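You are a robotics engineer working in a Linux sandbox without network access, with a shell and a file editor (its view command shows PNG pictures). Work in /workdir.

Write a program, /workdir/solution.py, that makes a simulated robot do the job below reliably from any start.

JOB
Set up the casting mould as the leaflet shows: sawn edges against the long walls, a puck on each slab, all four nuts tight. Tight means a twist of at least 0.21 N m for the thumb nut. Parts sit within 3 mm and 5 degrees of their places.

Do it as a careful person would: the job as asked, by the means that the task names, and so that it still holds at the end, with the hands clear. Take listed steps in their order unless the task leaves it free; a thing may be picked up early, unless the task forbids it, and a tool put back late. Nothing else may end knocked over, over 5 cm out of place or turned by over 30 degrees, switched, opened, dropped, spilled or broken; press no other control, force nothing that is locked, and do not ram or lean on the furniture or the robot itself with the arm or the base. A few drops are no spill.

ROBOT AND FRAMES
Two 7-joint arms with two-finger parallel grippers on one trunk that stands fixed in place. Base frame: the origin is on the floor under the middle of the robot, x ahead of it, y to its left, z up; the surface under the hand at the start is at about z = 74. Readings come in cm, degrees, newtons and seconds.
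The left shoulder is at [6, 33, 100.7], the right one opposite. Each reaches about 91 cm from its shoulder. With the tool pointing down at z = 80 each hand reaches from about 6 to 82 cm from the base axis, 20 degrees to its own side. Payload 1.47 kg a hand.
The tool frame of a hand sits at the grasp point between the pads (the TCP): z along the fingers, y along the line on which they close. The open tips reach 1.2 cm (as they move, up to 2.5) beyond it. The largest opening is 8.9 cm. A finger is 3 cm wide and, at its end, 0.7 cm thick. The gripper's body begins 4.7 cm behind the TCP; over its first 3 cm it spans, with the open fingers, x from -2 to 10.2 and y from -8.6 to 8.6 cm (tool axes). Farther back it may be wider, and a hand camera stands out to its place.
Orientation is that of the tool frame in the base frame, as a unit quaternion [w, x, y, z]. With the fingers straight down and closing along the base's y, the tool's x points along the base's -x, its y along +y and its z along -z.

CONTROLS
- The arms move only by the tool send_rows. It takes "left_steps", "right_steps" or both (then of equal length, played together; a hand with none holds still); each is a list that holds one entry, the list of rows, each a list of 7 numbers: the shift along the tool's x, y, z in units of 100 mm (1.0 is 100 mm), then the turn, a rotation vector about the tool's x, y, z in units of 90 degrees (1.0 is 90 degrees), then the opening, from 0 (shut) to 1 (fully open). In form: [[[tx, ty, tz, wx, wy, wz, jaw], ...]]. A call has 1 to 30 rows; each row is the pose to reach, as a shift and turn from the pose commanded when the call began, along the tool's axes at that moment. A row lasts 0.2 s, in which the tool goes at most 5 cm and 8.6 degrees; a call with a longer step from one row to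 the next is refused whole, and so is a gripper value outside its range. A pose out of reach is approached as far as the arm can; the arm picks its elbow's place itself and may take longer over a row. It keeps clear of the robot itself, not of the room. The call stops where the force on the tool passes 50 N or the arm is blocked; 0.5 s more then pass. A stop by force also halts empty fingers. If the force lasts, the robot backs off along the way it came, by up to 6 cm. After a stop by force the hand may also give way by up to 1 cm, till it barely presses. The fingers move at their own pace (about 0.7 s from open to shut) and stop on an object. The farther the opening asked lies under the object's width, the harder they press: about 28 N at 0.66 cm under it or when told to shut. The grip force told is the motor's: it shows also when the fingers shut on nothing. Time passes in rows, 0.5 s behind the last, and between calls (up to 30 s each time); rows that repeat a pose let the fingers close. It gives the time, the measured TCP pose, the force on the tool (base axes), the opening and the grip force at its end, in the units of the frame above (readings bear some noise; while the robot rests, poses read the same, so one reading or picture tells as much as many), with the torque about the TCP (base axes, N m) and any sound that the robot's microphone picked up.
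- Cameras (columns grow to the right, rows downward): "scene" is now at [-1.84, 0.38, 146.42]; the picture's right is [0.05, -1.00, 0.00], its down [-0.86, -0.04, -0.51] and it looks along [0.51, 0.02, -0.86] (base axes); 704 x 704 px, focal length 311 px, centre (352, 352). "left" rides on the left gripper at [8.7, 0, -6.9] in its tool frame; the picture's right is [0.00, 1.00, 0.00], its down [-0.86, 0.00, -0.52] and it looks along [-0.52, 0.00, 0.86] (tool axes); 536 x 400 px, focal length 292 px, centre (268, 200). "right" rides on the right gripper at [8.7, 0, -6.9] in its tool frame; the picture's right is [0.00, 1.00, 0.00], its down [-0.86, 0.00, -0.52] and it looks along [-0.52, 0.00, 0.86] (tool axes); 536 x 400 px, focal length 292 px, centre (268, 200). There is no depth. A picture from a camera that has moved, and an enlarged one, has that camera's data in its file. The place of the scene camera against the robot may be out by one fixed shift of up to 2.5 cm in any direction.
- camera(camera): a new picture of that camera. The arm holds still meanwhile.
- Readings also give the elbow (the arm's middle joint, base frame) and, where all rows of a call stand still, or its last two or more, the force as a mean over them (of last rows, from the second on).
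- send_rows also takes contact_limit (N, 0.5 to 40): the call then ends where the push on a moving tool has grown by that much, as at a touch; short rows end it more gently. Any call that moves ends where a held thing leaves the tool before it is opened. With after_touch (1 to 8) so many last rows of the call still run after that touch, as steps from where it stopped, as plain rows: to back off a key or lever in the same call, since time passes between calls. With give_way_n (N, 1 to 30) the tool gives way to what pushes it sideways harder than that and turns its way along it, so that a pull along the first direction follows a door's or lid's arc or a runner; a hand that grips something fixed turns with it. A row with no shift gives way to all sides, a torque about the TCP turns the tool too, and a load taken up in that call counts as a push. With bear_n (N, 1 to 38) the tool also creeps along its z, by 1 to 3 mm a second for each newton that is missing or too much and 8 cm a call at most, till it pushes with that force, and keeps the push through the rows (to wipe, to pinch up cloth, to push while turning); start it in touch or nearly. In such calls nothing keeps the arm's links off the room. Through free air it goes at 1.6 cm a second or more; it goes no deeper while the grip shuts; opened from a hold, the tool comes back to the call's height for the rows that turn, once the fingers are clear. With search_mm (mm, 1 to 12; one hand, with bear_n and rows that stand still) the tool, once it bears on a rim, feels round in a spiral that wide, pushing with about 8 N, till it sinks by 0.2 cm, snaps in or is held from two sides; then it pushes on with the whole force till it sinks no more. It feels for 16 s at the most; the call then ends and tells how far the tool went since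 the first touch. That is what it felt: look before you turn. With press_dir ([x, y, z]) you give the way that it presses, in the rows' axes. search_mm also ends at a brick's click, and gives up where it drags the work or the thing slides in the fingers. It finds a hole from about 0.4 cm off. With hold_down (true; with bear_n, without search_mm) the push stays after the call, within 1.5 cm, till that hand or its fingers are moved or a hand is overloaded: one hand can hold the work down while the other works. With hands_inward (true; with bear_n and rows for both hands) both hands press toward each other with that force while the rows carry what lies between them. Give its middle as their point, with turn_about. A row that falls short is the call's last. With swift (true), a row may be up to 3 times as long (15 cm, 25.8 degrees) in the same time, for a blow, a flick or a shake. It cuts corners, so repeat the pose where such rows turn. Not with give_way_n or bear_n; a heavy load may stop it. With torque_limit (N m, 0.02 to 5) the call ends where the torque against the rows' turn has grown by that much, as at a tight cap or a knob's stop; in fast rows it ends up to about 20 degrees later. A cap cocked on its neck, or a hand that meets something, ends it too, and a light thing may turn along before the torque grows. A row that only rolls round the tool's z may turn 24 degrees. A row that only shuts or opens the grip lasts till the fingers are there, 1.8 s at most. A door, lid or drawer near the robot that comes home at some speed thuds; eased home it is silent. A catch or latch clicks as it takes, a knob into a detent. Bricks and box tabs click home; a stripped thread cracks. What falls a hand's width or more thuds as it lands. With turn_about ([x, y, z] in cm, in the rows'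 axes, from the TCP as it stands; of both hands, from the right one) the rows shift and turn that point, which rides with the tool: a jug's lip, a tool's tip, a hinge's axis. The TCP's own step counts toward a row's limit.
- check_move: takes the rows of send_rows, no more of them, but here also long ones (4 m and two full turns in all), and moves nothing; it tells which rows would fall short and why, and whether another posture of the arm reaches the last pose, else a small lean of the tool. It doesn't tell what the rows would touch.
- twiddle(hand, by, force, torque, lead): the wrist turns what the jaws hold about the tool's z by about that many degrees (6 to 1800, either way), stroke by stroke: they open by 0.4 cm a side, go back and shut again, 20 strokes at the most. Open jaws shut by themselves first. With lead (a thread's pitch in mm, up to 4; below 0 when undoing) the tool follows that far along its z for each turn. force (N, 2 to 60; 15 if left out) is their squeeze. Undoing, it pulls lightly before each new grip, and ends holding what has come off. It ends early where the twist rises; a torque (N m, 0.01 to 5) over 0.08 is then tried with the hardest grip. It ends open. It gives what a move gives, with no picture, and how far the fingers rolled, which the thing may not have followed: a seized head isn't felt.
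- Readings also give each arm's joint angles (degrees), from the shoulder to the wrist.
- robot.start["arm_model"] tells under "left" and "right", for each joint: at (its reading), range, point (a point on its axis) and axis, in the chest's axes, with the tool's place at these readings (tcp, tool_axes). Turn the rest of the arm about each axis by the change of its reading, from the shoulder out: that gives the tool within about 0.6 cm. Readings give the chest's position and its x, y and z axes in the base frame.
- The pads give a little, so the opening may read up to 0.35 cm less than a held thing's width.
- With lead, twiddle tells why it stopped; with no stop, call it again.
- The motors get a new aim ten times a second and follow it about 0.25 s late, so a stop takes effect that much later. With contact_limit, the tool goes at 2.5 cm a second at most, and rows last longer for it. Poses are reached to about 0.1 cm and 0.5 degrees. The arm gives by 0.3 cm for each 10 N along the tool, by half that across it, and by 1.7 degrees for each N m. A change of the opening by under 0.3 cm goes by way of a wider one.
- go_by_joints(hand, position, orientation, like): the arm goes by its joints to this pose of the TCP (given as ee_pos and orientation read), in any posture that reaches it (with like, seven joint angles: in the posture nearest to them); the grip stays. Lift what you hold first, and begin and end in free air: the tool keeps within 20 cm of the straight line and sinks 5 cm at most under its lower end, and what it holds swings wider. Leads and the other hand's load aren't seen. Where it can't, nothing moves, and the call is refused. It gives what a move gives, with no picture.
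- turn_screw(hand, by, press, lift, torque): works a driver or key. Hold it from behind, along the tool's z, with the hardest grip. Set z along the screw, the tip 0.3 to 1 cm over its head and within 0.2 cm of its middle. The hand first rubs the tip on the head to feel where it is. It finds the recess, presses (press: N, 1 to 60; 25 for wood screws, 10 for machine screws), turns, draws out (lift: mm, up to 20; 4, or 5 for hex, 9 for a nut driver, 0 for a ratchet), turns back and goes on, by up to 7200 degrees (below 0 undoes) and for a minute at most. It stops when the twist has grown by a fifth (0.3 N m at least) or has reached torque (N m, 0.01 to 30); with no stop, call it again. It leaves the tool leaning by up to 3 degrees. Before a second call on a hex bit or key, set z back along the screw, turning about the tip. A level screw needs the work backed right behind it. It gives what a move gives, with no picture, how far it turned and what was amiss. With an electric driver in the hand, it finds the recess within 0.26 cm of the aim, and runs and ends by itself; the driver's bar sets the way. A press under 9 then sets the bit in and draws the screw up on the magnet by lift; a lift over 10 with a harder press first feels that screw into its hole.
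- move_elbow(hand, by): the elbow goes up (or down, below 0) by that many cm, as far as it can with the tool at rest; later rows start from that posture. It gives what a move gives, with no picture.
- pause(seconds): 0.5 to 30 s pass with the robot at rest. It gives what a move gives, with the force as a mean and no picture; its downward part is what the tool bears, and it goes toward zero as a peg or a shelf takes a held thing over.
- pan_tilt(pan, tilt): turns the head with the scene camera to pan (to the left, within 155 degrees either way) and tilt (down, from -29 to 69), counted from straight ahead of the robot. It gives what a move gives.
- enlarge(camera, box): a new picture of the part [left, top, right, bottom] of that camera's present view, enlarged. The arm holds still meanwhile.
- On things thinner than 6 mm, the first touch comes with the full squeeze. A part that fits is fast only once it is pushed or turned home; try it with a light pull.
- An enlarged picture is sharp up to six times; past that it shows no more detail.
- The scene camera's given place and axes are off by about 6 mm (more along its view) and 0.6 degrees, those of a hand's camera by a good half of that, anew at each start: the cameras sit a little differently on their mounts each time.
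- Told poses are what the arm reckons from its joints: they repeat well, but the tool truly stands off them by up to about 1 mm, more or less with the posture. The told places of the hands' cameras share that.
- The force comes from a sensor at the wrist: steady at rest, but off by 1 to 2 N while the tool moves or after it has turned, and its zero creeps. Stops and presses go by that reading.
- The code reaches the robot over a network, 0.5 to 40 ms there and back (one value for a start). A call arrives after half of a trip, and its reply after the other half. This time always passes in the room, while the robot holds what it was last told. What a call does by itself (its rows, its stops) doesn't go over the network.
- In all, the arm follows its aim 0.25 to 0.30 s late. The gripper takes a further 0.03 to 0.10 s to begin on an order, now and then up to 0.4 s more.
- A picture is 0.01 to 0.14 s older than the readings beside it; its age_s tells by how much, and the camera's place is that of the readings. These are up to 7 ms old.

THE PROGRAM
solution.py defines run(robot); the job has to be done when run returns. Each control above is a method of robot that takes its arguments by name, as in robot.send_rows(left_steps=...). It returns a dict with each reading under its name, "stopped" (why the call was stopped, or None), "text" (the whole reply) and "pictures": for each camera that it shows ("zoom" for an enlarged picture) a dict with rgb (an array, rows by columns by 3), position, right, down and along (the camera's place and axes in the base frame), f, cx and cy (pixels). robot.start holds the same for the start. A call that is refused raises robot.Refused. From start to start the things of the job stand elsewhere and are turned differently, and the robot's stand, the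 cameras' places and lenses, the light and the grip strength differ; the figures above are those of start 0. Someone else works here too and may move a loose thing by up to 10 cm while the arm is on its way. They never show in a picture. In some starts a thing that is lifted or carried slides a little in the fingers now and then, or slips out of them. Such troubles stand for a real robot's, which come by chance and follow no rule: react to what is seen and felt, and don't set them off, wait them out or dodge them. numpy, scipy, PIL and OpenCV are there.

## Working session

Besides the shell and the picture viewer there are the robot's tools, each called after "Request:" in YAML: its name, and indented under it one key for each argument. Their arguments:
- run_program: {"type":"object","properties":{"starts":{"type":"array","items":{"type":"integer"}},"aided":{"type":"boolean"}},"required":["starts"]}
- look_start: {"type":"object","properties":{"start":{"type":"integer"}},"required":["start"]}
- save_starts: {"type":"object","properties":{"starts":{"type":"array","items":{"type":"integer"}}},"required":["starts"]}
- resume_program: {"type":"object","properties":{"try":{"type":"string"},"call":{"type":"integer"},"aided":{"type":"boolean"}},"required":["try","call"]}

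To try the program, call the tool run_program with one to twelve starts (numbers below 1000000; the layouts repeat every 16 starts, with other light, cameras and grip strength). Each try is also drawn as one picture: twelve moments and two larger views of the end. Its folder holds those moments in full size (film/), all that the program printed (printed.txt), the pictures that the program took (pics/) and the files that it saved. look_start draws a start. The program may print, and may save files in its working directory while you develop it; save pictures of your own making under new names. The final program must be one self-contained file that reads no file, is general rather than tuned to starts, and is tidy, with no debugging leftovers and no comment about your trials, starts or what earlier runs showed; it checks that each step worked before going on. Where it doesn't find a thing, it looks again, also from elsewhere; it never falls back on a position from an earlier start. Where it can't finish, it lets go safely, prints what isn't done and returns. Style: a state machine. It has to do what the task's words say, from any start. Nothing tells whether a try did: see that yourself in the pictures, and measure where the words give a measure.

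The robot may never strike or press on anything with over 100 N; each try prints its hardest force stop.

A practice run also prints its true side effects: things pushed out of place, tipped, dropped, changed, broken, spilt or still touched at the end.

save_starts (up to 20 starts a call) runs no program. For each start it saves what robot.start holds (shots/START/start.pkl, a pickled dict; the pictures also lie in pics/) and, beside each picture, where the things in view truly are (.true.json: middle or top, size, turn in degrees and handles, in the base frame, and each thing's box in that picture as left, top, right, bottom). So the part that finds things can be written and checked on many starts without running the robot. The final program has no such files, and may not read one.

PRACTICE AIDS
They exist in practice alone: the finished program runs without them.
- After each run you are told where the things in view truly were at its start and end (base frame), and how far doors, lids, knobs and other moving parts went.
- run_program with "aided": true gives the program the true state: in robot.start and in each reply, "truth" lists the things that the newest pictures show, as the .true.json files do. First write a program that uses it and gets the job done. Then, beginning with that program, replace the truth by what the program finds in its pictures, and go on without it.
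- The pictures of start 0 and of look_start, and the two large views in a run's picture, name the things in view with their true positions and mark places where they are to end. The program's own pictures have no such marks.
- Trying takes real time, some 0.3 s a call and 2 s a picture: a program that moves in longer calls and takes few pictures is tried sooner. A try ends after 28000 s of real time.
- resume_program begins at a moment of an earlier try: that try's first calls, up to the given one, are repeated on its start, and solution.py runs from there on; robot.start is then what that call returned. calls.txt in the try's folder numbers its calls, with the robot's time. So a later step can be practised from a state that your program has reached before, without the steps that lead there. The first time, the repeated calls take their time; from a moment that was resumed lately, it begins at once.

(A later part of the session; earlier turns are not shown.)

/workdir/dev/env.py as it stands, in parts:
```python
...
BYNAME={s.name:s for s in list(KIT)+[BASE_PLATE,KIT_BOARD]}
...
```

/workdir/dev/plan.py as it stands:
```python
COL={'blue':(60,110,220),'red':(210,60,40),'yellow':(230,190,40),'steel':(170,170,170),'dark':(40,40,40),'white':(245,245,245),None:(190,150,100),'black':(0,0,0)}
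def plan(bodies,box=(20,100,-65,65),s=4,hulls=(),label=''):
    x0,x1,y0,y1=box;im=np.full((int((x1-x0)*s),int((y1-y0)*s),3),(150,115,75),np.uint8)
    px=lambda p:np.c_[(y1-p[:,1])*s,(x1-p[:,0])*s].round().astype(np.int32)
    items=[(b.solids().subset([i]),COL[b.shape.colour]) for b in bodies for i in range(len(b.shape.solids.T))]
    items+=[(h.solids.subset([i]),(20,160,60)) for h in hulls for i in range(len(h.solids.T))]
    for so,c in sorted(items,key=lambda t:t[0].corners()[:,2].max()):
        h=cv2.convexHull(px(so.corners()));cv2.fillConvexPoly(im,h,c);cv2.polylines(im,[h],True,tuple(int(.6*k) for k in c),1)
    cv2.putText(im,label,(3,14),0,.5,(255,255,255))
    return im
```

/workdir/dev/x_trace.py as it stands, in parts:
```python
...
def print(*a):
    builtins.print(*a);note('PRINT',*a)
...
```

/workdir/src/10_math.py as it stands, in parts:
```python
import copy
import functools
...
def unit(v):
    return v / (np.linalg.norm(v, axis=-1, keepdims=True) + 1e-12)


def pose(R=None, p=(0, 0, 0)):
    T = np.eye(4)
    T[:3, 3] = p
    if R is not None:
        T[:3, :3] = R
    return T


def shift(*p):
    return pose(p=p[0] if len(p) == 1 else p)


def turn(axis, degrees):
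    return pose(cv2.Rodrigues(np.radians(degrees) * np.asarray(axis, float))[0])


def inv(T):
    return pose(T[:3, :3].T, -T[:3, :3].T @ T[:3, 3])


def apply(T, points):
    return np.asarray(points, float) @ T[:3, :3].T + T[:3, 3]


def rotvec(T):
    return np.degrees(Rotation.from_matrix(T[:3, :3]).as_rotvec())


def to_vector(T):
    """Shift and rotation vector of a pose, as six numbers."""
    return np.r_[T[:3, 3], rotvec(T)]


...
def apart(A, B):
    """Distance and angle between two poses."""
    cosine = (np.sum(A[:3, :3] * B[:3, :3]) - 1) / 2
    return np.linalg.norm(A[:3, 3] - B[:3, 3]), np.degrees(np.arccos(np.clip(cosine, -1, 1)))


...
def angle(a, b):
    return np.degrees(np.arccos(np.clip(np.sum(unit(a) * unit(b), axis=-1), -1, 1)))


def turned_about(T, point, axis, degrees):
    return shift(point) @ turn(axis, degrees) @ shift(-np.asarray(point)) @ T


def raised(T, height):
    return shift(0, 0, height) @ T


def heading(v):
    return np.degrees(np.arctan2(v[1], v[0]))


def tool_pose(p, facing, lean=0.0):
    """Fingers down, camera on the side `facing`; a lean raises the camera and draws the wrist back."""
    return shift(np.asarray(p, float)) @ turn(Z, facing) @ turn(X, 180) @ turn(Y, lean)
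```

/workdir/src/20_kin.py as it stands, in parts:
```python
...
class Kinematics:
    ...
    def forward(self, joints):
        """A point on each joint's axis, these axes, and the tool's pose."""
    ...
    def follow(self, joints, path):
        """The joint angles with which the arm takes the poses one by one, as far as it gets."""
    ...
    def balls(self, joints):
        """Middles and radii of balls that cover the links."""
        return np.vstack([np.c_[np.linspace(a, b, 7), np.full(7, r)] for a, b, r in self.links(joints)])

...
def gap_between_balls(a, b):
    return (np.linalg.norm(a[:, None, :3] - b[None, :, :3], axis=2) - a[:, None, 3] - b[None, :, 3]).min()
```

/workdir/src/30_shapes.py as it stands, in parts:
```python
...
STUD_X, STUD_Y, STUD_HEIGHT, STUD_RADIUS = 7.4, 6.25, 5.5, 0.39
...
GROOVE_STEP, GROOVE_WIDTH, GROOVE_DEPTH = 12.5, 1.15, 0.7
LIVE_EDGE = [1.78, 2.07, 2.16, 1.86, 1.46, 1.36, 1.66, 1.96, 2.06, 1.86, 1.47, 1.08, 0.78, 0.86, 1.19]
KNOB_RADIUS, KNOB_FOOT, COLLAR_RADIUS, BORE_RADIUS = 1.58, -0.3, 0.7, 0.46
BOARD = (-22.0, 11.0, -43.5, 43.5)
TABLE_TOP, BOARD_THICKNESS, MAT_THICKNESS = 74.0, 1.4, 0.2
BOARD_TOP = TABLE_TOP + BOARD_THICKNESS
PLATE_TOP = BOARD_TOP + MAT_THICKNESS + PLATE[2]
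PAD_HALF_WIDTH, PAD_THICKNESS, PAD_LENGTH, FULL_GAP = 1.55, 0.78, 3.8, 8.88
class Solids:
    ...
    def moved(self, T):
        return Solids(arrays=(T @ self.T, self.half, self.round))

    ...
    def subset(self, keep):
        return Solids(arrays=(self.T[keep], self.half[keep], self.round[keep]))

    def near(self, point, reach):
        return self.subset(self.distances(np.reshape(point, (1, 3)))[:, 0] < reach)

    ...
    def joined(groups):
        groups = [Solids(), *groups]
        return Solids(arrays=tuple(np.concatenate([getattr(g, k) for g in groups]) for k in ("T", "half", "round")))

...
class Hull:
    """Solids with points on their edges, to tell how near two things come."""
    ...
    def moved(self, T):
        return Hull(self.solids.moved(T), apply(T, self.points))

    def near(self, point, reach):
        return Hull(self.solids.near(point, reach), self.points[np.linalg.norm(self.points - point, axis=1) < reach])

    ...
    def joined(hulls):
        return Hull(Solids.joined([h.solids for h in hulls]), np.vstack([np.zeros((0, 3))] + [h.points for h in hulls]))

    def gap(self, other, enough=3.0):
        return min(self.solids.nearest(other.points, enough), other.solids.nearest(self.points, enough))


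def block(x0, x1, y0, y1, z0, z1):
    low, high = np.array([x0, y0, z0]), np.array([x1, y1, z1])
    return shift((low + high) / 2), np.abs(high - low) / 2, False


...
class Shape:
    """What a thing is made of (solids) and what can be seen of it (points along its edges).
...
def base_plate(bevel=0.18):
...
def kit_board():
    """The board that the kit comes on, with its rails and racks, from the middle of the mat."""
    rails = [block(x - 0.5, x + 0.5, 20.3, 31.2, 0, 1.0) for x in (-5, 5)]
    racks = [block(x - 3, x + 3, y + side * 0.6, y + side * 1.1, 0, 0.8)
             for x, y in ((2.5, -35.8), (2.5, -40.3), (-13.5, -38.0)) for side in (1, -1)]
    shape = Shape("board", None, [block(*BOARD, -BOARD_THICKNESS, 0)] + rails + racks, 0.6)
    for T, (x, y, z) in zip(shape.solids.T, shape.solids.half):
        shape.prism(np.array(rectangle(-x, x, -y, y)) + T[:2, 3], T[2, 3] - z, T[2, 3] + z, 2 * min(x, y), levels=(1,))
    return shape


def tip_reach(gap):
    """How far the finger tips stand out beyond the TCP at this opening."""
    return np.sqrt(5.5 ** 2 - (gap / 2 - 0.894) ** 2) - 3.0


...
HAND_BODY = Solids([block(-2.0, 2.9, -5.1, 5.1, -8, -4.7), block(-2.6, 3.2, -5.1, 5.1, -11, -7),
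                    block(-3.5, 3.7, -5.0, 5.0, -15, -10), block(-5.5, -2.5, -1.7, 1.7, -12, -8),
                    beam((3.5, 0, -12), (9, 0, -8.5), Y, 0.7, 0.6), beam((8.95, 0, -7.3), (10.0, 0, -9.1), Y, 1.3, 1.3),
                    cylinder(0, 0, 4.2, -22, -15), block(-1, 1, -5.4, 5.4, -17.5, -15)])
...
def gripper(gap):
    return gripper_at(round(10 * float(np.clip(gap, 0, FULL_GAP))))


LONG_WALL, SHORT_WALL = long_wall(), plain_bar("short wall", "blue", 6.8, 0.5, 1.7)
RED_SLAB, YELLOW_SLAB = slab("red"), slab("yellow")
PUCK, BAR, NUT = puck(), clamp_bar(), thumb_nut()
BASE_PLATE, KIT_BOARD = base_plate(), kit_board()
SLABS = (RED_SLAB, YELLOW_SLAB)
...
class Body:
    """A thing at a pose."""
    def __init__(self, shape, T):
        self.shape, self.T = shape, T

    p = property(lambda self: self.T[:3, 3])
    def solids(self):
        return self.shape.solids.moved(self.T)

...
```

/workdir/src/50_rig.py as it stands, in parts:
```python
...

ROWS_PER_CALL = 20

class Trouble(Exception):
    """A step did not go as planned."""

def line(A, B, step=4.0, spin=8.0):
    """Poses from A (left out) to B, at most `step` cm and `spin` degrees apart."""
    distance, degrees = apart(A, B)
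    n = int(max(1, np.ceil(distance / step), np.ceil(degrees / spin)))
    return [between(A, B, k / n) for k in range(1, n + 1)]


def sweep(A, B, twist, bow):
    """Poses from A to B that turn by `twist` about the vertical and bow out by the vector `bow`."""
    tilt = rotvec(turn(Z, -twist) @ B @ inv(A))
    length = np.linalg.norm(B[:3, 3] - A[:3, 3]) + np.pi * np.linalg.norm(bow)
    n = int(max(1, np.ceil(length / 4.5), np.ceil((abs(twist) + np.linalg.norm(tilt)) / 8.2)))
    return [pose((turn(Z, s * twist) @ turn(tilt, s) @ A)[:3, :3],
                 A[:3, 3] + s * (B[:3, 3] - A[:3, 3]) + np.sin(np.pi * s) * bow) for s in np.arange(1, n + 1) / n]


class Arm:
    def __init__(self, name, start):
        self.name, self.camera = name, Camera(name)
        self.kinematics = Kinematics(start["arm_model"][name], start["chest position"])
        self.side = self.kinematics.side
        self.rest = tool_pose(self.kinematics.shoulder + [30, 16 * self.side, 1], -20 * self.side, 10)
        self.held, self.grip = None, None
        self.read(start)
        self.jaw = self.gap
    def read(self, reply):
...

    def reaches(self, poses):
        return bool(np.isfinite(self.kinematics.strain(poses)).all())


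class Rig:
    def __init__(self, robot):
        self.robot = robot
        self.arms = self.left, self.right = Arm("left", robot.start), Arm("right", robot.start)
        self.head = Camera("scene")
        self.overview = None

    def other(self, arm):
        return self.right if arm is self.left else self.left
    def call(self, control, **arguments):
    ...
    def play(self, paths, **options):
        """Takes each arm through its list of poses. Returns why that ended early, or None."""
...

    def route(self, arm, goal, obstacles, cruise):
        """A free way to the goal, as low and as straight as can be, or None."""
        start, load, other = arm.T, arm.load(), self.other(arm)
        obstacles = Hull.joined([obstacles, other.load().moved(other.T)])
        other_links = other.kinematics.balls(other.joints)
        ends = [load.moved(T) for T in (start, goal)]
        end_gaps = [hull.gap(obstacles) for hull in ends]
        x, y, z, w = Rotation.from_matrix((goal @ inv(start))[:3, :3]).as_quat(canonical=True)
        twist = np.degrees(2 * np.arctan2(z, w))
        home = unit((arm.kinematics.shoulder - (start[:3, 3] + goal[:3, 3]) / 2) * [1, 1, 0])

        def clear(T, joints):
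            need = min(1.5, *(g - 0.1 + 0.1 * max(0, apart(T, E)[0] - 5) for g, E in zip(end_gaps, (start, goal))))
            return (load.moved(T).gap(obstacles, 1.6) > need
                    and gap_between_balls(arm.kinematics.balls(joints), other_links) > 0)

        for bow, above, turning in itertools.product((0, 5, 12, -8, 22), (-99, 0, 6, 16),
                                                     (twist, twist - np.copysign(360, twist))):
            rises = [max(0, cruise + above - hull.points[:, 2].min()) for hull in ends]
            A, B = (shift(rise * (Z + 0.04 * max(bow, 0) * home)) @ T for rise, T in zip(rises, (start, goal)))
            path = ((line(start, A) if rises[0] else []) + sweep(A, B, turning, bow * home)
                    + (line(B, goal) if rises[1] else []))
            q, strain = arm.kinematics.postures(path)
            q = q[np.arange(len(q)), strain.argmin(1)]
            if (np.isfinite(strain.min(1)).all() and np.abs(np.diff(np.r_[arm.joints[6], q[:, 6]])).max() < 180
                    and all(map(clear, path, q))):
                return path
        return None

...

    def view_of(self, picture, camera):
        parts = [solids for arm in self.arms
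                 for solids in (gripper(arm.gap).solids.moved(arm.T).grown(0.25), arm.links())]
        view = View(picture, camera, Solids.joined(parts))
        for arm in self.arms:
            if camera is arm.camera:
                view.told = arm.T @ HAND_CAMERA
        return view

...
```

```bash
cd /workdir && python3 - <<'E'
p='src/50_rig.py';s=open(p).read()
a=s.index('def sweep(');b=s.index('class Arm:')
s=s[:a]+'''def sweep(A, B, long_way=False, bow=np.zeros(3)):
    """Poses from A (left out) to B that begin and end gently and bow out by the vector `bow`."""
    _, _, z, w = Rotation.from_matrix((B @ inv(A))[:3, :3]).as_quat(canonical=True)
    twist = np.degrees(2 * np.arctan2(z, w))
    twist -= long_way * np.copysign(360, twist)
    tilt, way = rotvec(turn(Z, -twist) @ B @ inv(A)), B[:3, 3] - A[:3, 3]
    rows = max((np.linalg.norm(way) + np.pi * np.linalg.norm(bow)) / 4.6, (abs(twist) + np.linalg.norm(tilt)) / 8.2)
    if rows < 0.01:
        return []
    speeds = np.r_[0.25, 0.6, np.ones(max(0, int(np.ceil(rows - 1.7)))), 0.6, 0.25]
    return [pose((turn(Z, s * twist) @ turn(tilt, s) @ A)[:3, :3], A[:3, 3] + s * way + np.sin(np.pi * s) * bow)
            for s in np.cumsum(speeds) / speeds.sum()]


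def backed(T, distance):
    return T @ shift(0, 0, -distance)


'''+s[b:]
a=s.index('    def reaches(self');b=s.index('class Rig:')
s=s[:a]+'''    def after(self, joints, path):
        """The joint angles at the end of a path, or None if the arm can't follow it."""
        passed = self.kinematics.follow(joints, path)
        return np.vstack([joints, passed])[-1] if len(passed) == len(path) else None

    def inward(self, point):
        return unit((self.kinematics.shoulder - point) * [1, 1, 0])

    def above(self, T):
        """A pose near T that is high enough for a swing."""
        rise = max(0, SWING_LEVEL - self.load().moved(T).points[:, 2].min())
        options = [shift(rise * (Z + share * self.inward(T[:3, 3]))) @ T for share in (0, 0.5, 1)]
        return options[np.argmin(np.minimum(self.kinematics.strain(options), 50) + [0, 0.2, 0.5])]


'''+s[b:]
a=s.index('    def route(self');b=s.index('    def view_of(self')
s=s[:a]+'''    def drive(self, paths, **options):
        """Like play, but the arms have to get through."""
        stopped = self.play({arm: path or [arm.T] for arm, path in paths.items()}, **options)
        if stopped:
            raise Trouble(stopped)
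        if any(path and apart(arm.T, path[-1])[0] > 1.0 for arm, path in paths.items()):
            raise Trouble("a move fell short")

    def route(self, arm, joints, start, goal, load, obstacles, onward=anywhere):
        """A way for the load that is free, as low and as straight as can be, or None.

        `onward` tells whether the arm can go on from the joint angles that it ends with.
        """
        other = self.other(arm)
        obstacles = Hull.joined([obstacles, gripper(other.gap).moved(other.T)])
        other_links = other.kinematics.balls(other.joints)
        ends = [load.moved(T) for T in (start, goal)]
        end_gaps = [hull.gap(obstacles) for hull in ends]
        inward, tried = arm.inward((start[:3, 3] + goal[:3, 3]) / 2), set()

        def clear(T):
            hull = load.moved(T)
            away = [np.linalg.norm((hull.points - end.points)[:, :2], axis=1).min() for end in ends]
            return hull.gap(obstacles, 1.6) > min(1.5, *(gap - 0.15 + 0.15 * d for gap, d in zip(end_gaps, away)))

        for bow, long_way in itertools.product((0, 5, 12, -8, 22), (False, True)):
            failures = 0
            for level in CRUISE_LEVELS:
                rises = [max(0, level - hull.points[:, 2].min()) for hull in ends]
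                if (bow, long_way, *rises) in tried or failures > 1:
                    continue
                tried.add((bow, long_way, *rises))
                A, B = (shift(rise * Z + max(0, rise - 4) * 0.06 * max(bow, 0) * inward) @ T
                        for rise, T in zip(rises, (start, goal)))
                path = sweep(start, A) + sweep(A, B, long_way, bow * inward) + sweep(B, goal)
                if not all(map(clear, path)):
                    continue
                passed = np.vstack([joints, arm.kinematics.follow(joints, path)])
                if (len(passed) > len(path) and onward(passed[-1])
                        and all(gap_between_balls(arm.kinematics.balls(q), other_links) > 0 for q in passed[1::2])):
                    return path
                failures += 1
        return None

    def glide(self, arm, goal, obstacles, onward=anywhere):
        """Goes to the goal round the obstacles, out of the present posture. Tells whether there was a way."""
        path = self.route(arm, arm.joints, arm.T, goal, arm.load(), obstacles, onward)
        if path:
            self.drive({arm: path})
        return path is not None

    def posture_for(self, arm, goal, obstacles, onward=anywhere):
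        """Joint angles above the goal from which the arm can come down to it and go on, or None."""
        high = arm.above(goal)
        postures, strains = arm.kinematics.postures(high)
        for k in np.argsort(strains[0])[[0, 2, 3, 5]]:
            if np.isfinite(strains[0, k]):
                joints = arm.after(postures[0, k], sweep(high, goal))
                if joints is not None and onward(joints):
                    return postures[0, k]
        return None

    def travel(self, arm, goal, obstacles, onward=anywhere):
        """Goes up, swings over into a fresh posture, and comes down to the goal."""
        distance, degrees = apart(arm.T, goal)
        if (arm.held or (distance < 12 and degrees < 45)) and self.glide(arm, goal, obstacles, onward):
            return
        posture = self.posture_for(arm, goal, obstacles, onward)
        if posture is not None:
            rise = sweep(arm.T, arm.above(arm.T))
            if rise:
                self.play({arm: rise})
            if not self.swing(arm, posture, obstacles):
                if self.swing(arm, arm.kinematics.joints(arm.rest), obstacles) or self.glide(arm, arm.rest, obstacles):
                    self.swing(arm, posture, obstacles)
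        if not self.glide(arm, goal, obstacles):
            raise Trouble(f"no free way for the {arm.name} hand")

    def swing(self, arm, joints, obstacles):
        """Goes by the joints into a posture, if that way is free. Tells whether it did."""
        poses = [arm.kinematics.forward(q)[2] for q in np.linspace(arm.joints, joints, 12)]
        if any(arm.load().moved(T).gap(obstacles) < 2 for T in poses[1:]):
            return False
        *xyz, w = Rotation.from_matrix(poses[-1][:3, :3]).as_quat().tolist()
        try:
            self.call("go_by_joints", hand=arm.name, position=poses[-1][:3, 3].tolist(), orientation=[w, *xyz],
                      like=joints.tolist())
        except Trouble:
            return False
        return apart(arm.T, poses[-1])[0] < 1.5

'''+s[b:]
s=s.replace('ROWS_PER_CALL = 20','''ROWS_PER_CALL = 30
CRUISE_LEVELS = TABLE_TOP + np.array([0, 3.5, 5.5, 8, 10.5, 12, 16, 22])
SWING_LEVEL = TABLE_TOP + 16''')
s=s.replace('def line(A','''def anywhere(joints):
    return True


def line(A''')
open(p,'w').write(s)

p='src/30_shapes.py';s=open(p).read()
s=s.replace('''def tip_reach(gap):''','''def leaflet():
    """The sheet that leans behind the mould, from the middle of its lower edge."""
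    lean, (width, length) = turn(Y, 30), LEAFLET_SIZE
    T, half, _ = block(0, 0.3, -width / 2, width / 2, 0, length)
    shape = Shape("leaflet", None, [(lean @ T, half, False)], 1.0)
    shape.face = apply(lean, [(0, width / 2, length), (0, -width / 2, length), (0, -width / 2, 0), (0, width / 2, 0)])
    for a, b in zip(shape.face, np.roll(shape.face, 1, 0)):
        shape.edge(a, b)
    return shape


def tip_reach(gap):''')
s=s.replace('TABLE_TOP, BOARD_THICKNESS','LEAFLET_SIZE = (42.2, 30.1)\nTABLE_TOP, BOARD_THICKNESS',1)
s=s.replace('BASE_PLATE, KIT_BOARD = base_plate(), kit_board()','''BASE_PLATE, KIT_BOARD, LEAFLET = base_plate(), kit_board(), leaflet()
TABLE = Shape("table", None, [block(15, 130, -100, 100, -4, 0)])''')
s=s.replace('''        self.shape, self.T = shape, T
''','''        self.shape, self.T, self.score = shape, T, 1.0
''')
open(p,'w').write(s)
E
cat > src/60_plan.py <<'E'

# ---------------------------------------------------------------------------
# Planning how a part gets from where it lies to its place
# ---------------------------------------------------------------------------

STANDOFF = 7.0
LEAST_GAP = 0.1
EASY = 4.0


def grip_pose(width, lean, along, height):
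    """The tool pose, facing +x, that has the finger tips at `along` and their lowest corner at `height`."""
    T, tip = tool_pose((0, 0, 0), 0, lean), tip_reach(width)
    touch, corner = apply(T, [(-np.sin(np.radians(lean)), 0, tip), (-np.sign(lean) * PAD_HALF_WIDTH, 0, tip)])
    return shift(along - touch[0], 0, height - corner[2]) @ T


def round_grips(shape):
    radius, top = shape.half[0], shape.half[2]
    barrel = np.linspace(KNOB_FOOT if shape is NUT else -top, top, 20)[:, None] * Z
    for lean, along, floor in itertools.product((-30, -15, 0, 15, 30, 38, 45, 52, 60), (0, 0.4, -0.4, 0.8, -0.8),
                                                (0.3, -0.3)):
        T = grip_pose(2 * radius, lean, along, floor - top)
        x, _, z = apply(inv(T), barrel).T
        cover = np.mean((np.abs(x) < PAD_HALF_WIDTH - 0.2) & (z < tip_reach(2 * radius) - 0.1))
        if cover > 0.35 and (lean in (-30, -15, 45, 60) or (along, floor) == (0, 0.3)):
            yield T, 2 * radius, 3 * (1 - cover) ** 2 + abs(along) + ((lean - 15) / 40) ** 2


def long_grips(shape):
    length, slab = shape.half[0], shape in SLABS
    places = (0.5, -3.9, 3.0) if slab else np.array([0, 0.18, -0.18, 0.36, -0.36, 0.6, -0.6]) * length
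    heft = {LONG_WALL: 0.09, BAR: 0.12, SHORT_WALL: 0.05}.get(shape, 0.2)
    taken = []
    for up, ahead in itertools.product((Z, -Z, Y, -Y), (X, -X)):
        frame = pose(np.column_stack([ahead, np.cross(up, ahead), up]))
        if any(np.allclose(flip @ frame, other, atol=1e-6) for flip in shape.flips for other in taken):
            continue
        taken.append(frame)
        height, width = 2 * abs(up @ shape.half), 2 * abs(frame[:3, 1] @ shape.half)
        for lean, along, floor in itertools.product((0, 15, 28, 40, 50), places,
                                                    (0.3, 0.75) if slab and up[2] else [max(0.22, height - 2.3)]):
            span, middle = width, 0
            if slab and up[2]:
                edge = np.interp(along + np.linspace(-1.2, 1.2, 7), np.linspace(-length, length, len(LIVE_EDGE)), LIVE_EDGE)
                span, middle = edge.max() + shape.half[1], (edge.max() - shape.half[1]) / 2
            T = shift(along, middle, 0) @ frame @ grip_pose(span, lean, 0, floor - height / 2)
            if Hull(HAND_BODY).moved(T).gap(shape.hull) > 0.4:
                yield T, span, heft * along ** 2 + (lean / 45) ** 2 / (height - floor) + 0.5 / (height - floor)


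class Grips:
    """The ways to hold a shape (tool poses in its frame), and the turns that leave it the same."""

    def __init__(self, shape):
        self.T, self.width, self.cost = map(np.array, zip(*(round_grips if shape.round else long_grips)(shape)))
        spins = range(0, 360, 15 if shape.round else 360)
        self.flips = np.array([flip @ turn(Z, spin) for flip in shape.flips for spin in spins])


grips_for = functools.lru_cache(None)(Grips)


@dataclasses.dataclass
class Hold:
    """A hand on a part at a site."""
    arm: Arm
    site: object
    part: np.ndarray
    flip: np.ndarray
    grip: np.ndarray
    width: float
    opening: float
    cost: float

    tool = property(lambda self: self.part @ self.flip @ self.grip)


class Site:
    """Poses at which a part lies or may be put, and how well each hand can hold it there."""

    def __init__(self, shape, poses, obstacles, entry=1.0, costs=0.0, margins=(1.0, 0.6, 0.35), aloft=False):
        self.shape, self.grips, self.poses = shape, grips_for(shape), np.reshape(poses, (-1, 4, 4))
        self.obstacles, self.entry, self.margins, self.aloft = obstacles, entry, margins, aloft
        self.costs = np.broadcast_to(costs, len(self.poses))
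        for name in ("strains", "surroundings", "opening", "hold"):
            setattr(self, name, functools.lru_cache(None)(getattr(self, name)))

    def strains(self, arm):
        """Cost by pose, flip and grip, as far as the arm's reach goes."""
        tools = self.poses[:, None, None] @ (self.grips.flips[:, None] @ self.grips.T)
        steep = tools[..., 2, 2] < (0.1 if self.aloft else -0.35)
        usable = steep & (self.aloft | (np.abs(tools[..., 2, 1]) < (0.15 if self.shape.round else 0.8)))
        strains = np.full(usable.shape, np.inf)
        strains[usable] = np.concatenate([arm.kinematics.strain(raised(some, self.entry / 2))
                                          for some in np.array_split(tools[usable], 1 + usable.sum() // 2000)])
        return strains + self.costs[:, None, None]

    def surroundings(self, index):
        return self.obstacles.near(self.poses[index, :3, 3], self.shape.half[0] + 22)

    def opening(self, index, flip, grip):
        """How wide the hand can be opened there and what the lack of room costs, or None."""
        T, width = self.poses[index] @ self.grips.flips[flip] @ self.grips.T[grip], self.grips.width[grip]
        around = self.surroundings(index)
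        if gripper(width).moved(T).gap(around, 0.2) < LEAST_GAP:
            return None
        for rank, margin in enumerate(self.margins):
            hand = gripper(width + 2 * margin + 0.2)
            if all(hand.moved(backed(T, d)).gap(around, 0.2) > LEAST_GAP for d in (0, 1.5, 4, STANDOFF)):
                level = unit(T[:3, 0] * [1, 1, 0])
                tight = any(hand.moved(shift(d * level) @ T).gap(around, 0.2) < LEAST_GAP for d in (0.4, -0.4))
                cramped = Hull(HAND_BODY).moved(T).gap(around, 0.6) < 0.5
                return min(width + 2 * margin, FULL_GAP), 0.35 * rank ** 2 + 1.5 * tight + 1.5 * cramped
        return None

    def make_hold(self, arm, index, flip, grip):
        room = self.opening(index, flip, grip)
        return room and Hold(arm, self, self.poses[index], self.grips.flips[flip], self.grips.T[grip],
                             self.grips.width[grip], room[0], room[1] + self.strains(arm)[index, flip, grip])

    def hold(self, arm, grip, index=None):
        """The best hold with this grip, at one pose or at any, or None."""
        strains, best = self.strains(arm)[:, :, grip], None
        for i, flip in ranked(strains if index is None else strains[[index]]):
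            i = i if index is None else index
            if best and best.cost <= strains[i, flip] + 0.05:
                break
            hold = self.make_hold(arm, i, flip, grip)
            best = hold if hold and (not best or hold.cost < best.cost) else best
        return best

    def hold_costs(self, arm):
        holds = [self.hold(arm, grip) for grip in range(len(self.grips.T))]
        return np.array([hold.cost if hold else np.inf for hold in holds]) + self.grips.cost


def ranked(costs):
    """The indices of the finite costs, the least first."""
    order = np.argsort(costs, axis=None)[:np.isfinite(costs).sum()]
    return zip(*(axis.tolist() for axis in np.unravel_index(order, costs.shape)))


@dataclasses.dataclass
class Carry:
    """One hand takes the part from one hold to the next."""
    pick: Hold
    put: Hold
    cost: float

    arm = property(lambda self: self.pick.arm)


def carries(arms, source, target, source_index=None, target_index=None, most=6):
    """The best ways to take the part from one site to another in one grip."""
    grips, found = source.grips, []
    bounds = np.array([grips.cost + sum((site.strains(arm).min(0) if i is None else site.strains(arm)[i]).min(0)
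                                        for site, i in ((source, source_index), (target, target_index)))
                       for arm in arms])
    for k, grip in ranked(bounds):
        if len(found) >= most and bounds[k, grip] > found[0].cost:
            break
        pick = source.hold(arms[k], grip, source_index)
        put = pick and target.hold(arms[k], grip, target_index)
        if put:
            found = sorted(found + [Carry(pick, put, pick.cost + put.cost + grips.cost[grip])], key=lambda c: c.cost)
    return found[:most]


def by_way_of(arms, source, stage, target, most=4):
    """Pairs of carries that set the part down on the way, to grip it anew."""
    bounds = sum(np.min([(stage.strains(arm).min(1) + site.hold_costs(arm)).min(1) for arm in arms], 0)
                 for site in (source, target))
    found = []
    for (index,) in itertools.islice(ranked(bounds), 60):
        if len(found) >= most and bounds[index] > total_cost(found[0]) - 0.3:
            break
        plan = carries(arms, source, stage, None, index, 1) + carries(arms, stage, target, index, None, 1)
        if len(plan) == 2:
            found = sorted(found + [plan], key=total_cost)
    return found[:most]


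def hand_to_hand(arms, source, air, target, most=4):
    """Pairs of carries between which the part goes from one hand to the other."""
    grips, found = source.grips, []
    takes = grips.flips[:, None] @ grips.T
    for giver, taker in (arms, arms[::-1]):
        give_costs, take_costs = source.hold_costs(giver), target.hold_costs(taker)
        if not (np.isfinite(give_costs).any() and np.isfinite(take_costs).any()):
            continue
        bounds = np.full((len(grips.T), *takes.shape[:2]), np.inf)
        for (first,) in ranked(give_costs):
            strain = (air.strains(giver)[:, 0, first, None, None] + air.strains(taker)).min(0)
            spaced = np.abs(takes[..., 0, 3] - grips.T[first, 0, 3]) > 2 * PAD_HALF_WIDTH + 0.7
            bounds[first][spaced] = (give_costs[first] + take_costs + strain)[spaced]
        count = 0
        for first, flip, second in ranked(bounds):
            if count >= most:
                break
            hands = (grips.T[first], grips.width[first]), (takes[flip, second], grips.width[second])
            if not all(gripper(w + 2).moved(backed(T, d)).gap(gripper(v).moved(U), 1) > 0.6
                       for (T, w), (U, v) in (hands, hands[::-1]) for d in (0, 2, STANDOFF)):
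                continue
            strains = air.strains(giver)[:, 0, first] + air.strains(taker)[:, flip, second]
            for (index,) in itertools.islice(ranked(strains), 25):
                give, take = air.make_hold(giver, index, 0, first), air.make_hold(taker, index, flip, second)
                if give and take and arms_apart(give, take):
                    found.append([Carry(source.hold(giver, first), give, give_costs[first] + give.cost),
                                  Carry(take, target.hold(taker, second), take_costs[second] + take.cost)])
                    count += 1
                    break
    return sorted(found, key=total_cost)


def arms_apart(*holds):
    kinematics = [hold.arm.kinematics for hold in holds]
    return gap_between_balls(*(k.balls(k.joints(hold.tool)) for k, hold in zip(kinematics, holds))) > 4


def total_cost(plan):
    return sum(carry.cost for carry in plan) + 2.5 * (len(plan) - 1)
E
sed -i 's/^import copy$/import copy\nimport dataclasses/' src/10_math.py
cat > src/55_bench.py <<'E'

# ---------------------------------------------------------------------------
# What is known of the bench
# ---------------------------------------------------------------------------

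WALL_HEIGHT = 2 * LONG_WALL.half[2]
BAR_TOP = WALL_HEIGHT + 2 * BAR.half[2]


@dataclasses.dataclass(eq=False)
class Slot:
    """A part's place on the plate; `entry` is how far it slides down between guides to get there."""
    name: str
    shape: Shape
    T: np.ndarray
    entry: float
    body: Body = None
    done: bool = False


def leaflet_slots():
    """The places of the parts, in the order of the leaflet's steps."""
    rows, sides = {"far": 1, "near": -1}, {"left": 1, "right": -1}
    quarters = [(f"{row} {side}", rows[row], sides[side]) for row in rows for side in sides]
    slab_x, slab_top = STUD_X - LONG_WALL.half[1] - RED_SLAB.half[1], 2 * RED_SLAB.half[2]
    slots = []

    def add(where, shape, x, y, bottom, yaw, entry):
        slots.append(Slot(f"{where} {shape.name}", shape, shift(x, y, bottom + shape.half[2]) @ turn(Z, yaw), entry))

    for row, a in rows.items():
        add(row, LONG_WALL, a * STUD_X, 0, 0, a * 90, STUD_HEIGHT)
    for side, b in (("left", 1), ("middle", 0), ("right", -1)):
        add(side, SHORT_WALL, 0, b * GROOVE_STEP, 0, 0, WALL_HEIGHT)
    for where, a, b in quarters:
        add(where, YELLOW_SLAB if a == b else RED_SLAB, a * slab_x, b * STUD_Y, 0, a * 90, WALL_HEIGHT)
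    for where, a, b in quarters:
        add(where, PUCK, a * (slab_x + 0.1), b * STUD_Y, slab_top, 0, 0)
    for side in ("right", "left"):
        add(side, BAR, 0, sides[side] * STUD_Y, WALL_HEIGHT, 0, STUD_HEIGHT - WALL_HEIGHT)
    for where, a, b in quarters:
        add(where, NUT, a * STUD_X, b * STUD_Y, BAR_TOP, 0, STUD_HEIGHT - BAR_TOP)
    return slots


def levelled(T):
    """The pose turned so that its most nearly vertical axis is vertical."""
    axis = T[:3, np.abs(T[2, :3]).argmax()]
    axis = axis * np.sign(axis[2])
    return turned_about(T, T[:3, 3], unit(np.cross(axis, Z)), angle(axis, Z))


def on_its_side(body):
    """Whether a part has to be turned over before it can go into the mould."""
    return min(angle((body.T @ flip)[:3, 2], Z) for flip in body.shape.flips) > 50


class Bench:
    def __init__(self):
        self.slots, self.parts = leaflet_slots(), []
        self.table = Body(TABLE, shift(0, 0, TABLE_TOP))
        self.plate = self.board = self.leaflet = None

    def assembly(self):
        return [self.plate] + [slot.body for slot in self.slots if slot.body]

    def loose_parts(self, shape=None):
        return [b for b in self.parts if b not in self.assembly() and shape in (None, b.shape)]

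    def scenery(self, *without):
        return [b for b in (self.table, self.board, self.leaflet, self.plate, *self.parts) if b and b not in without]

    def obstacles(self, *without):
        return Hull.joined([b.hull() for b in self.scenery(*without)])

    def settle(self, body):
        """Puts a part that lies nearly flat on the table, the board or the plate exactly so."""
        corners, T = body.shape.corners, levelled(body.T)
        if body.shape.round and abs(T[2, 2]) < 0.5:
            return
        for level in (TABLE_TOP, BOARD_TOP, PLATE_TOP):
            flat = raised(T, level - apply(T, corners)[:, 2].min())
            if np.abs(apply(flat, corners) - apply(body.T, corners))[:, 2].max() < 0.35:
                body.T = flat
                return

    def site_of(self, body):
        if body.shape.round and abs(body.T[2, 2]) < 0.9999:
            body.T = body.T @ turn(Z, heading(body.T[2, :2]))
        return Site(body.shape, body.T, self.obstacles(body), entry=4.0)

    def site_in(self, slot, body=None):
        """Where the part is let go: a slab short of its wall, to leave room for a finger, and a nut on its stud."""
        T, poses, costs = self.plate.T @ slot.T, [], []
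        if slot.shape in SLABS:
            for short, tilt in itertools.product((1.6, 1.9, 2.2, 2.6, 3.2, 4.0), (0, 5, 10, 15)):
                U = T @ shift(0, short, 0)
                U = turned_about(U, U[:3, 3], self.plate.T[:3, 1], -tilt)
                poses.append(raised(U, PLATE_TOP - apply(U, slot.shape.corners)[:, 2].min()))
                costs.append(0.3 * short + (tilt / 12) ** 2)
        return Site(slot.shape, poses or [T], self.obstacles(body), slot.entry, costs or 0.0, (0.5, 0.25))

    def site_before(self, slot):
        """Where a long wall can stand on the plate for both hands to take it by its ends."""
        shorts = np.arange(4.0, 2 * STUD_X - 2.2, 1.4)
        poses = [self.plate.T @ slot.T @ shift(0, short, 0) for short in shorts]
        return Site(slot.shape, poses, self.obstacles(), STUD_HEIGHT, 0.05 * shorts)

    def stage_for(self, body, ways=(np.eye(4),)):
        """The free spots on the board and the plate."""
        shape, obstacles, poses, costs = body.shape, self.obstacles(body), [], []
        yaws = [0] if shape.round and len(ways) == 1 else range(0, 180 if len(shape.flips) == 4 else 360, 20)
        spots = [(apply(self.board.T, (x, y, 0)), self.board) for x in np.arange(-19, 9, 2.5) for y in range(-39, 40, 3)]
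        if not shape.round:
            spots += [(apply(self.plate.T, (x, y, 0)), self.plate) for x in (-3, -1.5, 0) for y in np.arange(-2, 3) * 3.125]
        for spot, support in spots:
            if shape.round and np.linalg.norm(spot - body.p) > 25:
                continue
            around, floor = obstacles.near(spot, shape.half[0] + 5), support.solids().subset([0])
            for yaw, way in itertools.product(yaws, ways):
                T = shift(spot) @ turn(Z, yaw) @ way
                T = raised(T, spot[2] - apply(T, shape.corners)[:, 2].min())
                feet = np.c_[apply(T, shape.corners)[:, :2], np.full(len(shape.corners), spot[2] - 0.7)]
                if floor.distance(feet).max() < -0.6 and shape.hull.moved(raised(T, 0.6)).gap(around, 0.6) > 0.55:
                    poses.append(T)
                    costs.append(0.01 * np.linalg.norm(spot - body.p))
        return Site(shape, poses, obstacles, costs=costs)

    def air_for(self, body):
        """Poses above the board at which the hands can meet."""
        spots = itertools.product((-17, -8), (-12, 0, 12), (13, 19))
        poses = [shift(self.board.p[0] + x, y, TABLE_TOP + z) @ turn(Z, side * yaw) @ turn(X, roll) for x, y, z in spots
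                 for side in (1, -1) for yaw in (65, 90, 115) for roll in range(0, 360, 30)]
        return Site(body.shape, poses, self.obstacles(body), 0, [0.1 * (T[2, 3] - TABLE_TOP - 13) for T in poses], (1.0,), True)
E
cat > src/62_choose.py <<'E'
HOVER = 0.7


def hover_over(hold):
    return hold.tool if hold.site.aloft else raised(hold.tool, hold.site.entry + HOVER)


class Planner:
    def __init__(self, rig, bench):
        self.rig, self.bench = rig, bench

    def can_put(self, hold):
        """A test of whether the arm, hovering with the part, can lower it and draw back."""
        path = line(hover_over(hold), hold.tool) + line(hold.tool, backed(hold.tool, STANDOFF))
        return lambda joints: hold.arm.after(joints, path) is not None

    def can_carry(self, carry):
        """A test of whether the arm, standing off from the part, can get through the whole carry."""
        arm, pick, put = carry.arm, carry.pick, carry.put
        lifted = pick.tool if pick.site.aloft else raised(pick.tool, 1.5)
        load = Hull.joined([gripper(pick.width), pick.site.shape.hull.moved(inv(pick.grip))])

        def test(joints):
            joints = arm.after(joints, line(backed(pick.tool, STANDOFF), pick.tool) + [lifted])
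            return joints is not None and self.rig.route(arm, joints, lifted, hover_over(put), load,
                                                         pick.site.obstacles, self.can_put(put)) is not None
        return test

    def first_workable(self, options):
        for body, plan in sorted(options, key=lambda option: total_cost(option[1])):
            if all(self.rig.posture_for(c.arm, backed(c.pick.tool, STANDOFF), c.pick.site.obstacles, self.can_carry(c))
                   is not None for c in plan):
                return body, plan
        return None

    def plan(self, slot):
        """A loose part for the slot, the carries that bring it there or nearer, and the site that is aimed at."""
        arms, bench = self.rig.arms, self.bench
        sources = {body: bench.site_of(body) for body in bench.loose_parts(slot.shape)}
        target = bench.site_in(slot)

        def direct():
            return [(body, [carry]) for body, source in sources.items() for carry in carries(arms, source, target)]

        if slot.shape is LONG_WALL and slot.T[0, 3] > 0 and min(target.hold_costs(arm).min() for arm in arms) > 2.5:
            target = bench.site_before(slot)
        choice = self.first_workable([option for option in direct() if total_cost(option[1]) < EASY])
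        if choice:
            return *choice, target
        options, stages = direct(), {}
        for body, source in sources.items():
            stages[body] = bench.stage_for(body)
            if on_its_side(body) and not slot.shape.round:
                options += [(body, plan) for plan in hand_to_hand(arms, source, bench.air_for(body), target)]
            elif len(stages[body].poses):
                options += [(body, plan) for plan in by_way_of(arms, source, stages[body], target)]
        choice = self.first_workable(options)
        for body, source in sources.items():
            if not choice and slot.shape.round:
                lying = bench.stage_for(body, [turn(Y, 90), turn(Y, -90)])
                choice = self.first_workable([(body, [carry]) for carry in carries(arms, source, lying)])
            elif not choice and len(stages[body].poses):
                choice = self.first_workable([(body, plan) for plan in
                                              hand_to_hand(arms, source, bench.air_for(body), stages[body])])
        if not choice:
            raise Trouble(f"no way to bring a {slot.shape.name} to its place")
        return *choice, target
E
cat > dev/t19.py <<'E'
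exec(open('env.py').read())
from multiprocessing import Pool
R=pickle.load(open('found.pkl','rb'))
class FakeRobot: start=pickle.load(open('../shots/0/start.pkl','rb'))
def setup(k):
    B=[Body(BYNAME[n],T) for n,T in R[k+16]];b=Bench();b.plate,b.board,b.parts=B[0],B[1],B[2:];b.leaflet=Body(LEAFLET,shift(b.plate.p[0]+14.6,b.plate.p[1],74))
    for x in b.parts: b.settle(x)
    rig=Rig(FakeRobot)
    for a in rig.arms: a.T=a.rest;a.joints=a.kinematics.joints(a.rest)
    return rig,b,Planner(rig,b)
def desc(c):
    f=lambda h:f"{'A' if h.site.aloft else ''}{heading(h.tool[:3,0]):.0f}/{angle(h.tool[:3,2],-Z):.0f}"
    return f"{c.arm.name[0]}:{f(c.pick)}>{f(c.put)} s{c.pick.grip[0,3]:.0f} ${c.cost:.1f}"
def one(k):
    rig,b,P=setup(k);out=[];t0=time.time()
    for i,slot in enumerate(b.slots):
        if not b.loose_parts(slot.shape): body=Body(slot.shape,b.plate.T@slot.T);b.parts.append(body);slot.body=body;continue
        for step in range(4):
            t=time.time()
            try: body,plan,target=P.plan(slot)
            except Trouble as e: out.append(f'[{i} FAIL]');body=b.loose_parts(slot.shape)[0];break
            if len(plan)>1 or plan[0].cost>3.5 or len(sys.argv)==2: out.append(f'[{i} '+' + '.join(map(desc,plan))+f' {time.time()-t:.0f}s]')
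            if plan[-1].put.site is target: break
            body.T=plan[-1].put.part
        body.T=b.plate.T@slot.T;slot.body=body
    print(k,f'{time.time()-t0:.0f}s',*out,flush=True)
if __name__=='__main__': Pool(2).map(one,[int(a) for a in sys.argv[1:]] or range(16),1)
E
cd dev; export OMP_NUM_THREADS=1 OPENBLAS_NUM_THREADS=1 PYTHONUNBUFFERED=1; (timeout 500 python3 t19.py 0 & timeout 500 python3 t19.py 1; wait) 2>&1 | tail -30
```

```text
0 11s [0 l:0/0>-90/0 s0 $0.2 0s] [1 l:142/5>-90/0 s0 $0.2 0s] [2 r:68/8>-180/0 s0 $0.2 0s] [3 r:-0/0>-180/0 s0 $0.2 0s] [4 FAIL] [5 r:-0/0>90/0 s0 $1.2 0s] [6 l:-180/0>-90/0 s0 $1.2 0s] [7 r:12/0>-90/0 s0 $1.6 0s] [8 r:-174/15>90/15 s1 $1.6 0s] [9 l:-90/0>0/0 s0 $0.3 1s] [10 l:-165/0>0/0 s0 $0.3 1s] [11 l:15/30>-180/30 s-1 $1.3 1s] [12 l:0/15>-165/15 s-0 $1.8 0s] [13 r:-178/0>0/0 s0 $0.5 0s] [14 r:1/40>0/40 s-3 $2.5 0s] [15 r:150/15>120/15 s-0 $0.0 0s] [16 r:165/15>120/15 s-0 $0.0 0s] [17 r:-180/15>135/15 s-0 $0.0 0s] [18 r:169/45>-180/45 s-2 $1.1 0s]
1 23s [0 l:0/15>-90/15 s0 $1.0 1s] [1 l:0/0>90/0 s0 $0.3 0s] [2 r:-10/0>80/0 s0 $0.5 + l:-100/15>0/15 s-0 $0.5 8s] [3 r:0/28>0/28 s-3 $1.4 0s] [4 r:-8/15>0/15 s-2 $0.6 0s] [5 l:-18/28>-95/30 s1 $2.1 0s] [6 r:-0/28>95/30 s-0 $3.6 0s] [7 l:-0/28>-90/28 s-0 $1.7 0s] [8 r:-0/15>-80/15 s0 $0.8 + r:100/28>95/30 s1 $2.5 6s] [9 l:-150/30>0/30 s-1 $1.4 1s] [10 l:60/38>0/38 s-1 $1.8 0s] [11 l:-45/0>0/0 s0 $0.8 0s] [12 l:75/15>-180/15 s-0 $1.6 1s] [13 l:-0/28>0/28 s-1 $1.3 0s] [14 FAIL] [15 l:-150/30>-15/30 s-1 $0.4 1s] [16 l:-105/45>-15/45 s-1 $1.6 0s] [17 r:0/30>15/30 s-1 $0.3 0s] [18 l:166/22>-90/30 s-1 $0.6 0s]
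```

```bash
cd /workdir/dev; cat > t20.py <<'E'
exec(open('t19.py').read().split("def one")[0])
np.set_printoptions(precision=1)
rig,b,P=setup(0);body=[x for x in b.parts if x.shape is SHORT_WALL and on_its_side(x)][0];print(to_vector(body.T))
s=b.site_of(body)
for a in rig.arms: print(s.hold_costs(a))
t=b.site_in(b.slots[2]);t0=time.time();print([list(map(desc,p)) for p in hand_to_hand(rig.arms,s,b.air_for(body),t)],time.time()-t0)
rig,b,P=setup(1);body=[x for x in b.parts if x.shape is BAR and abs(x.T[2,2])<.99][0];print(body.T)
s=b.site_of(body)
for a in rig.arms: print(s.hold_costs(a))
print(apply(body.T,BAR.corners)-b.plate.p)
E
export OMP_NUM_THREADS=1 OPENBLAS_NUM_THREADS=1 PYTHONUNBUFFERED=1; python3 t20.py
```

```text
[ 42.  -49.3  74.6 -82.6  -7.2   7.8]
[inf inf inf inf inf inf inf inf inf inf inf inf inf inf inf inf inf inf inf inf inf inf inf inf inf inf inf inf inf inf inf inf inf inf inf inf inf inf inf inf inf inf
 inf inf inf inf inf inf inf inf inf inf inf inf inf inf inf inf inf inf inf inf inf inf inf inf inf inf inf inf]
[inf inf inf inf inf inf inf inf inf inf inf inf inf inf inf inf inf inf inf inf inf inf inf inf inf inf inf inf inf inf inf inf inf inf inf inf inf inf inf inf inf inf
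 inf inf inf inf inf inf inf inf inf inf inf inf inf inf inf inf inf inf inf inf inf inf inf inf inf inf inf inf]
[] 0.1692054271697998
[[ 1.  -0.1  0.  71. ]
 [ 0.1  0.9 -0.4 25.7]
 [ 0.   0.4  0.9 76.4]
 [ 0.   0.   0.   1. ]]
[inf inf inf inf inf inf inf inf inf inf inf inf inf inf inf inf inf inf inf inf inf inf inf inf inf inf inf inf inf inf inf inf inf inf inf inf inf inf inf inf inf inf
 inf inf inf inf inf inf inf inf inf inf inf inf inf inf inf inf inf inf inf inf inf inf inf inf inf inf inf inf]
[inf inf inf inf inf inf inf inf inf inf inf inf inf inf inf inf inf inf inf inf inf inf inf inf inf inf inf inf inf inf inf inf inf inf inf inf inf inf inf inf inf inf
 inf inf inf inf inf inf inf inf inf inf inf inf inf inf inf inf inf inf inf inf inf inf inf inf inf inf inf inf]
[[-13.9  17.   -1.8]
 [-13.8  16.5  -0.7]
 [-14.1  19.4  -0.8]
 [-14.   18.9   0.3]
 [  4.1  18.5  -1.7]
 [  4.1  18.   -0.6]
 [  3.9  20.9  -0.7]
 [  3.9  20.4   0.4]]
```

```bash
cd /workdir && python3 - <<'E'
p='src/55_bench.py';s=open(p).read()
a=s.index('    def settle(');b=s.index('    def site_of(')
s=s[:a]+'''    def settle(self, body):
        """Lays a part that was seen nearly flat on the table, the board or the plate exactly so, if nothing props it."""
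        corners, T = body.shape.corners, levelled(body.T)
        around = self.obstacles(body).near(body.p, body.shape.half[0] + 4)
        if body.shape.round and abs(T[2, 2]) < 0.5:
            T = body.T
        for level in (TABLE_TOP, BOARD_TOP, BOARD_TOP + RAIL_HEIGHT, PLATE_TOP):
            flat = raised(T, level - apply(T, corners)[:, 2].min())
            change = np.abs(apply(flat, corners) - apply(body.T, corners))[:, 2].max()
            borne = around.solids.distance(np.r_[body.p[:2], level - 0.3][None])[0] < 0
            if change < 0.25 or (change < 0.8 and borne and body.shape.hull.moved(flat).gap(around) > -0.1):
                body.T = flat
                return
        body.T = raised(body.T, -np.clip(body.hull().gap(around), -0.2, 0.3))

'''+s[b:]
open(p,'w').write(s)
p='src/30_shapes.py';s=open(p).read()
s=s.replace('20.3, 31.2, 0, 1.0)','20.3, 31.2, 0, RAIL_HEIGHT)').replace('TABLE_TOP, BOARD_THICKNESS, MAT_THICKNESS = 74.0, 1.4, 0.2','TABLE_TOP, BOARD_THICKNESS, MAT_THICKNESS, RAIL_HEIGHT = 74.0, 1.4, 0.2, 1.0')
open(p,'w').write(s)
p='src/60_plan.py';s=open(p).read()
s=s.replace('''        for lean, along, floor in itertools.product((0, 15, 28, 40, 50), places,
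                                                    (0.3, 0.75) if slab and up[2] else [max(0.22, height - 2.3)]):
''','''        floors = [height - 2.3] if height > 3 else [0.25, 0.75 if slab else height / 2]
        for lean, along, floor in itertools.product((0, 15, 28, 40, 50), places, floors):
''')
open(p,'w').write(s)
E
cd dev; export OMP_NUM_THREADS=1 OPENBLAS_NUM_THREADS=1 PYTHONUNBUFFERED=1; timeout 570 python3 t19.py 2>&1 | tail -30
```

```text
0 23s [4 r:10/0>A65/90 s-4 $2.3 + l:A-115/0>0/0 s0 $0.2 15s]
1 30s [2 r:-10/0>80/0 s0 $0.5 + l:-100/15>0/15 s-0 $0.5 10s] [6 r:-0/28>95/30 s-0 $3.8 1s] [8 r:-0/15>-80/15 s0 $0.8 + r:100/28>95/30 s1 $2.5 9s] [14 l:-13/45>0/40 s-7 $8.0 4s]
2 7s [4 FAIL]
4 21s [7 FAIL] [14 FAIL]
3 49s [2 r:-0/0>80/0 s0 $0.5 + l:-100/15>0/15 s-0 $0.6 8s] [6 r:-0/28>95/30 s-0 $3.8 0s] [12 FAIL]
5 31s [1 l:5/0>A-115/0 s3 $0.9 + r:A65/90>90/0 s-3 $1.2 12s] [4 r:-41/9>A-65/0 s2 $1.0 + l:A-25/90>-0/40 s-4 $1.1 14s]
7 38s [3 r:-144/14>A115/30 s-1 $0.9 + l:A-52/61>0/15 s-3 $0.6 15s] [4 FAIL] [12 l:-178/19>-105/60 s-1 $2.2 + r:150/0>0/0 s0 $0.4 13s]
6 54s [1 l:-5/15>A130/90 s-3 $1.3 + r:A-65/15>90/15 s3 $0.9 17s] [4 r:9/28>A115/28 s-5 $2.7 + l:A-25/90>0/40 s-4 $1.2 11s] [5 r:-5/0>-80/0 s0 $0.6 + l:-80/28>-93/28 s1 $2.6 11s] [7 r:-2/28>98/31 s1 $4.3 8s]
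9 44s [5 r:-0/28>98/31 s-0 $4.2 9s] [7 r:-0/15>-80/15 s0 $0.7 + l:-80/28>-93/28 s-0 $2.6 11s] [12 FAIL]
8 62s [2 r:0/15>160/15 s-0 $0.5 + l:-20/15>0/15 s-0 $0.5 23s] [4 r:-18/15>A-73/33 s2 $1.4 + l:A-40/64>0/28 s-3 $0.8 13s] [5 r:18/0>-80/0 s0 $0.4 + l:-80/28>-93/28 s1 $2.3 9s] [6 r:-0/28>95/30 s-0 $3.8 1s] [8 r:0/15>-80/15 s0 $0.8 + r:100/28>95/30 s1 $2.5 11s]
10 14s [0 l:-0/15>-90/15 s9 $7.8 8s]
11 30s [3 r:13/0>A115/30 s-2 $1.1 + l:A-52/61>-0/15 s-2 $0.4 20s] [4 FAIL]
13 20s [10 FAIL]
14 37s [2 FAIL]
12 93s [0 l:0/40>-90/40 s4 $4.2 5s] [12 l:17/60>20/60 s2 $5.3 18s]
15 36s [4 r:-25/0>A-65/0 s2 $1.3 + l:A-15/90>-0/50 s-3 $2.7 16s] [5 r:0/28>98/32 s-0 $4.2 12s] [7 l:0/50>-90/50 s-1 $3.8 0s]
```

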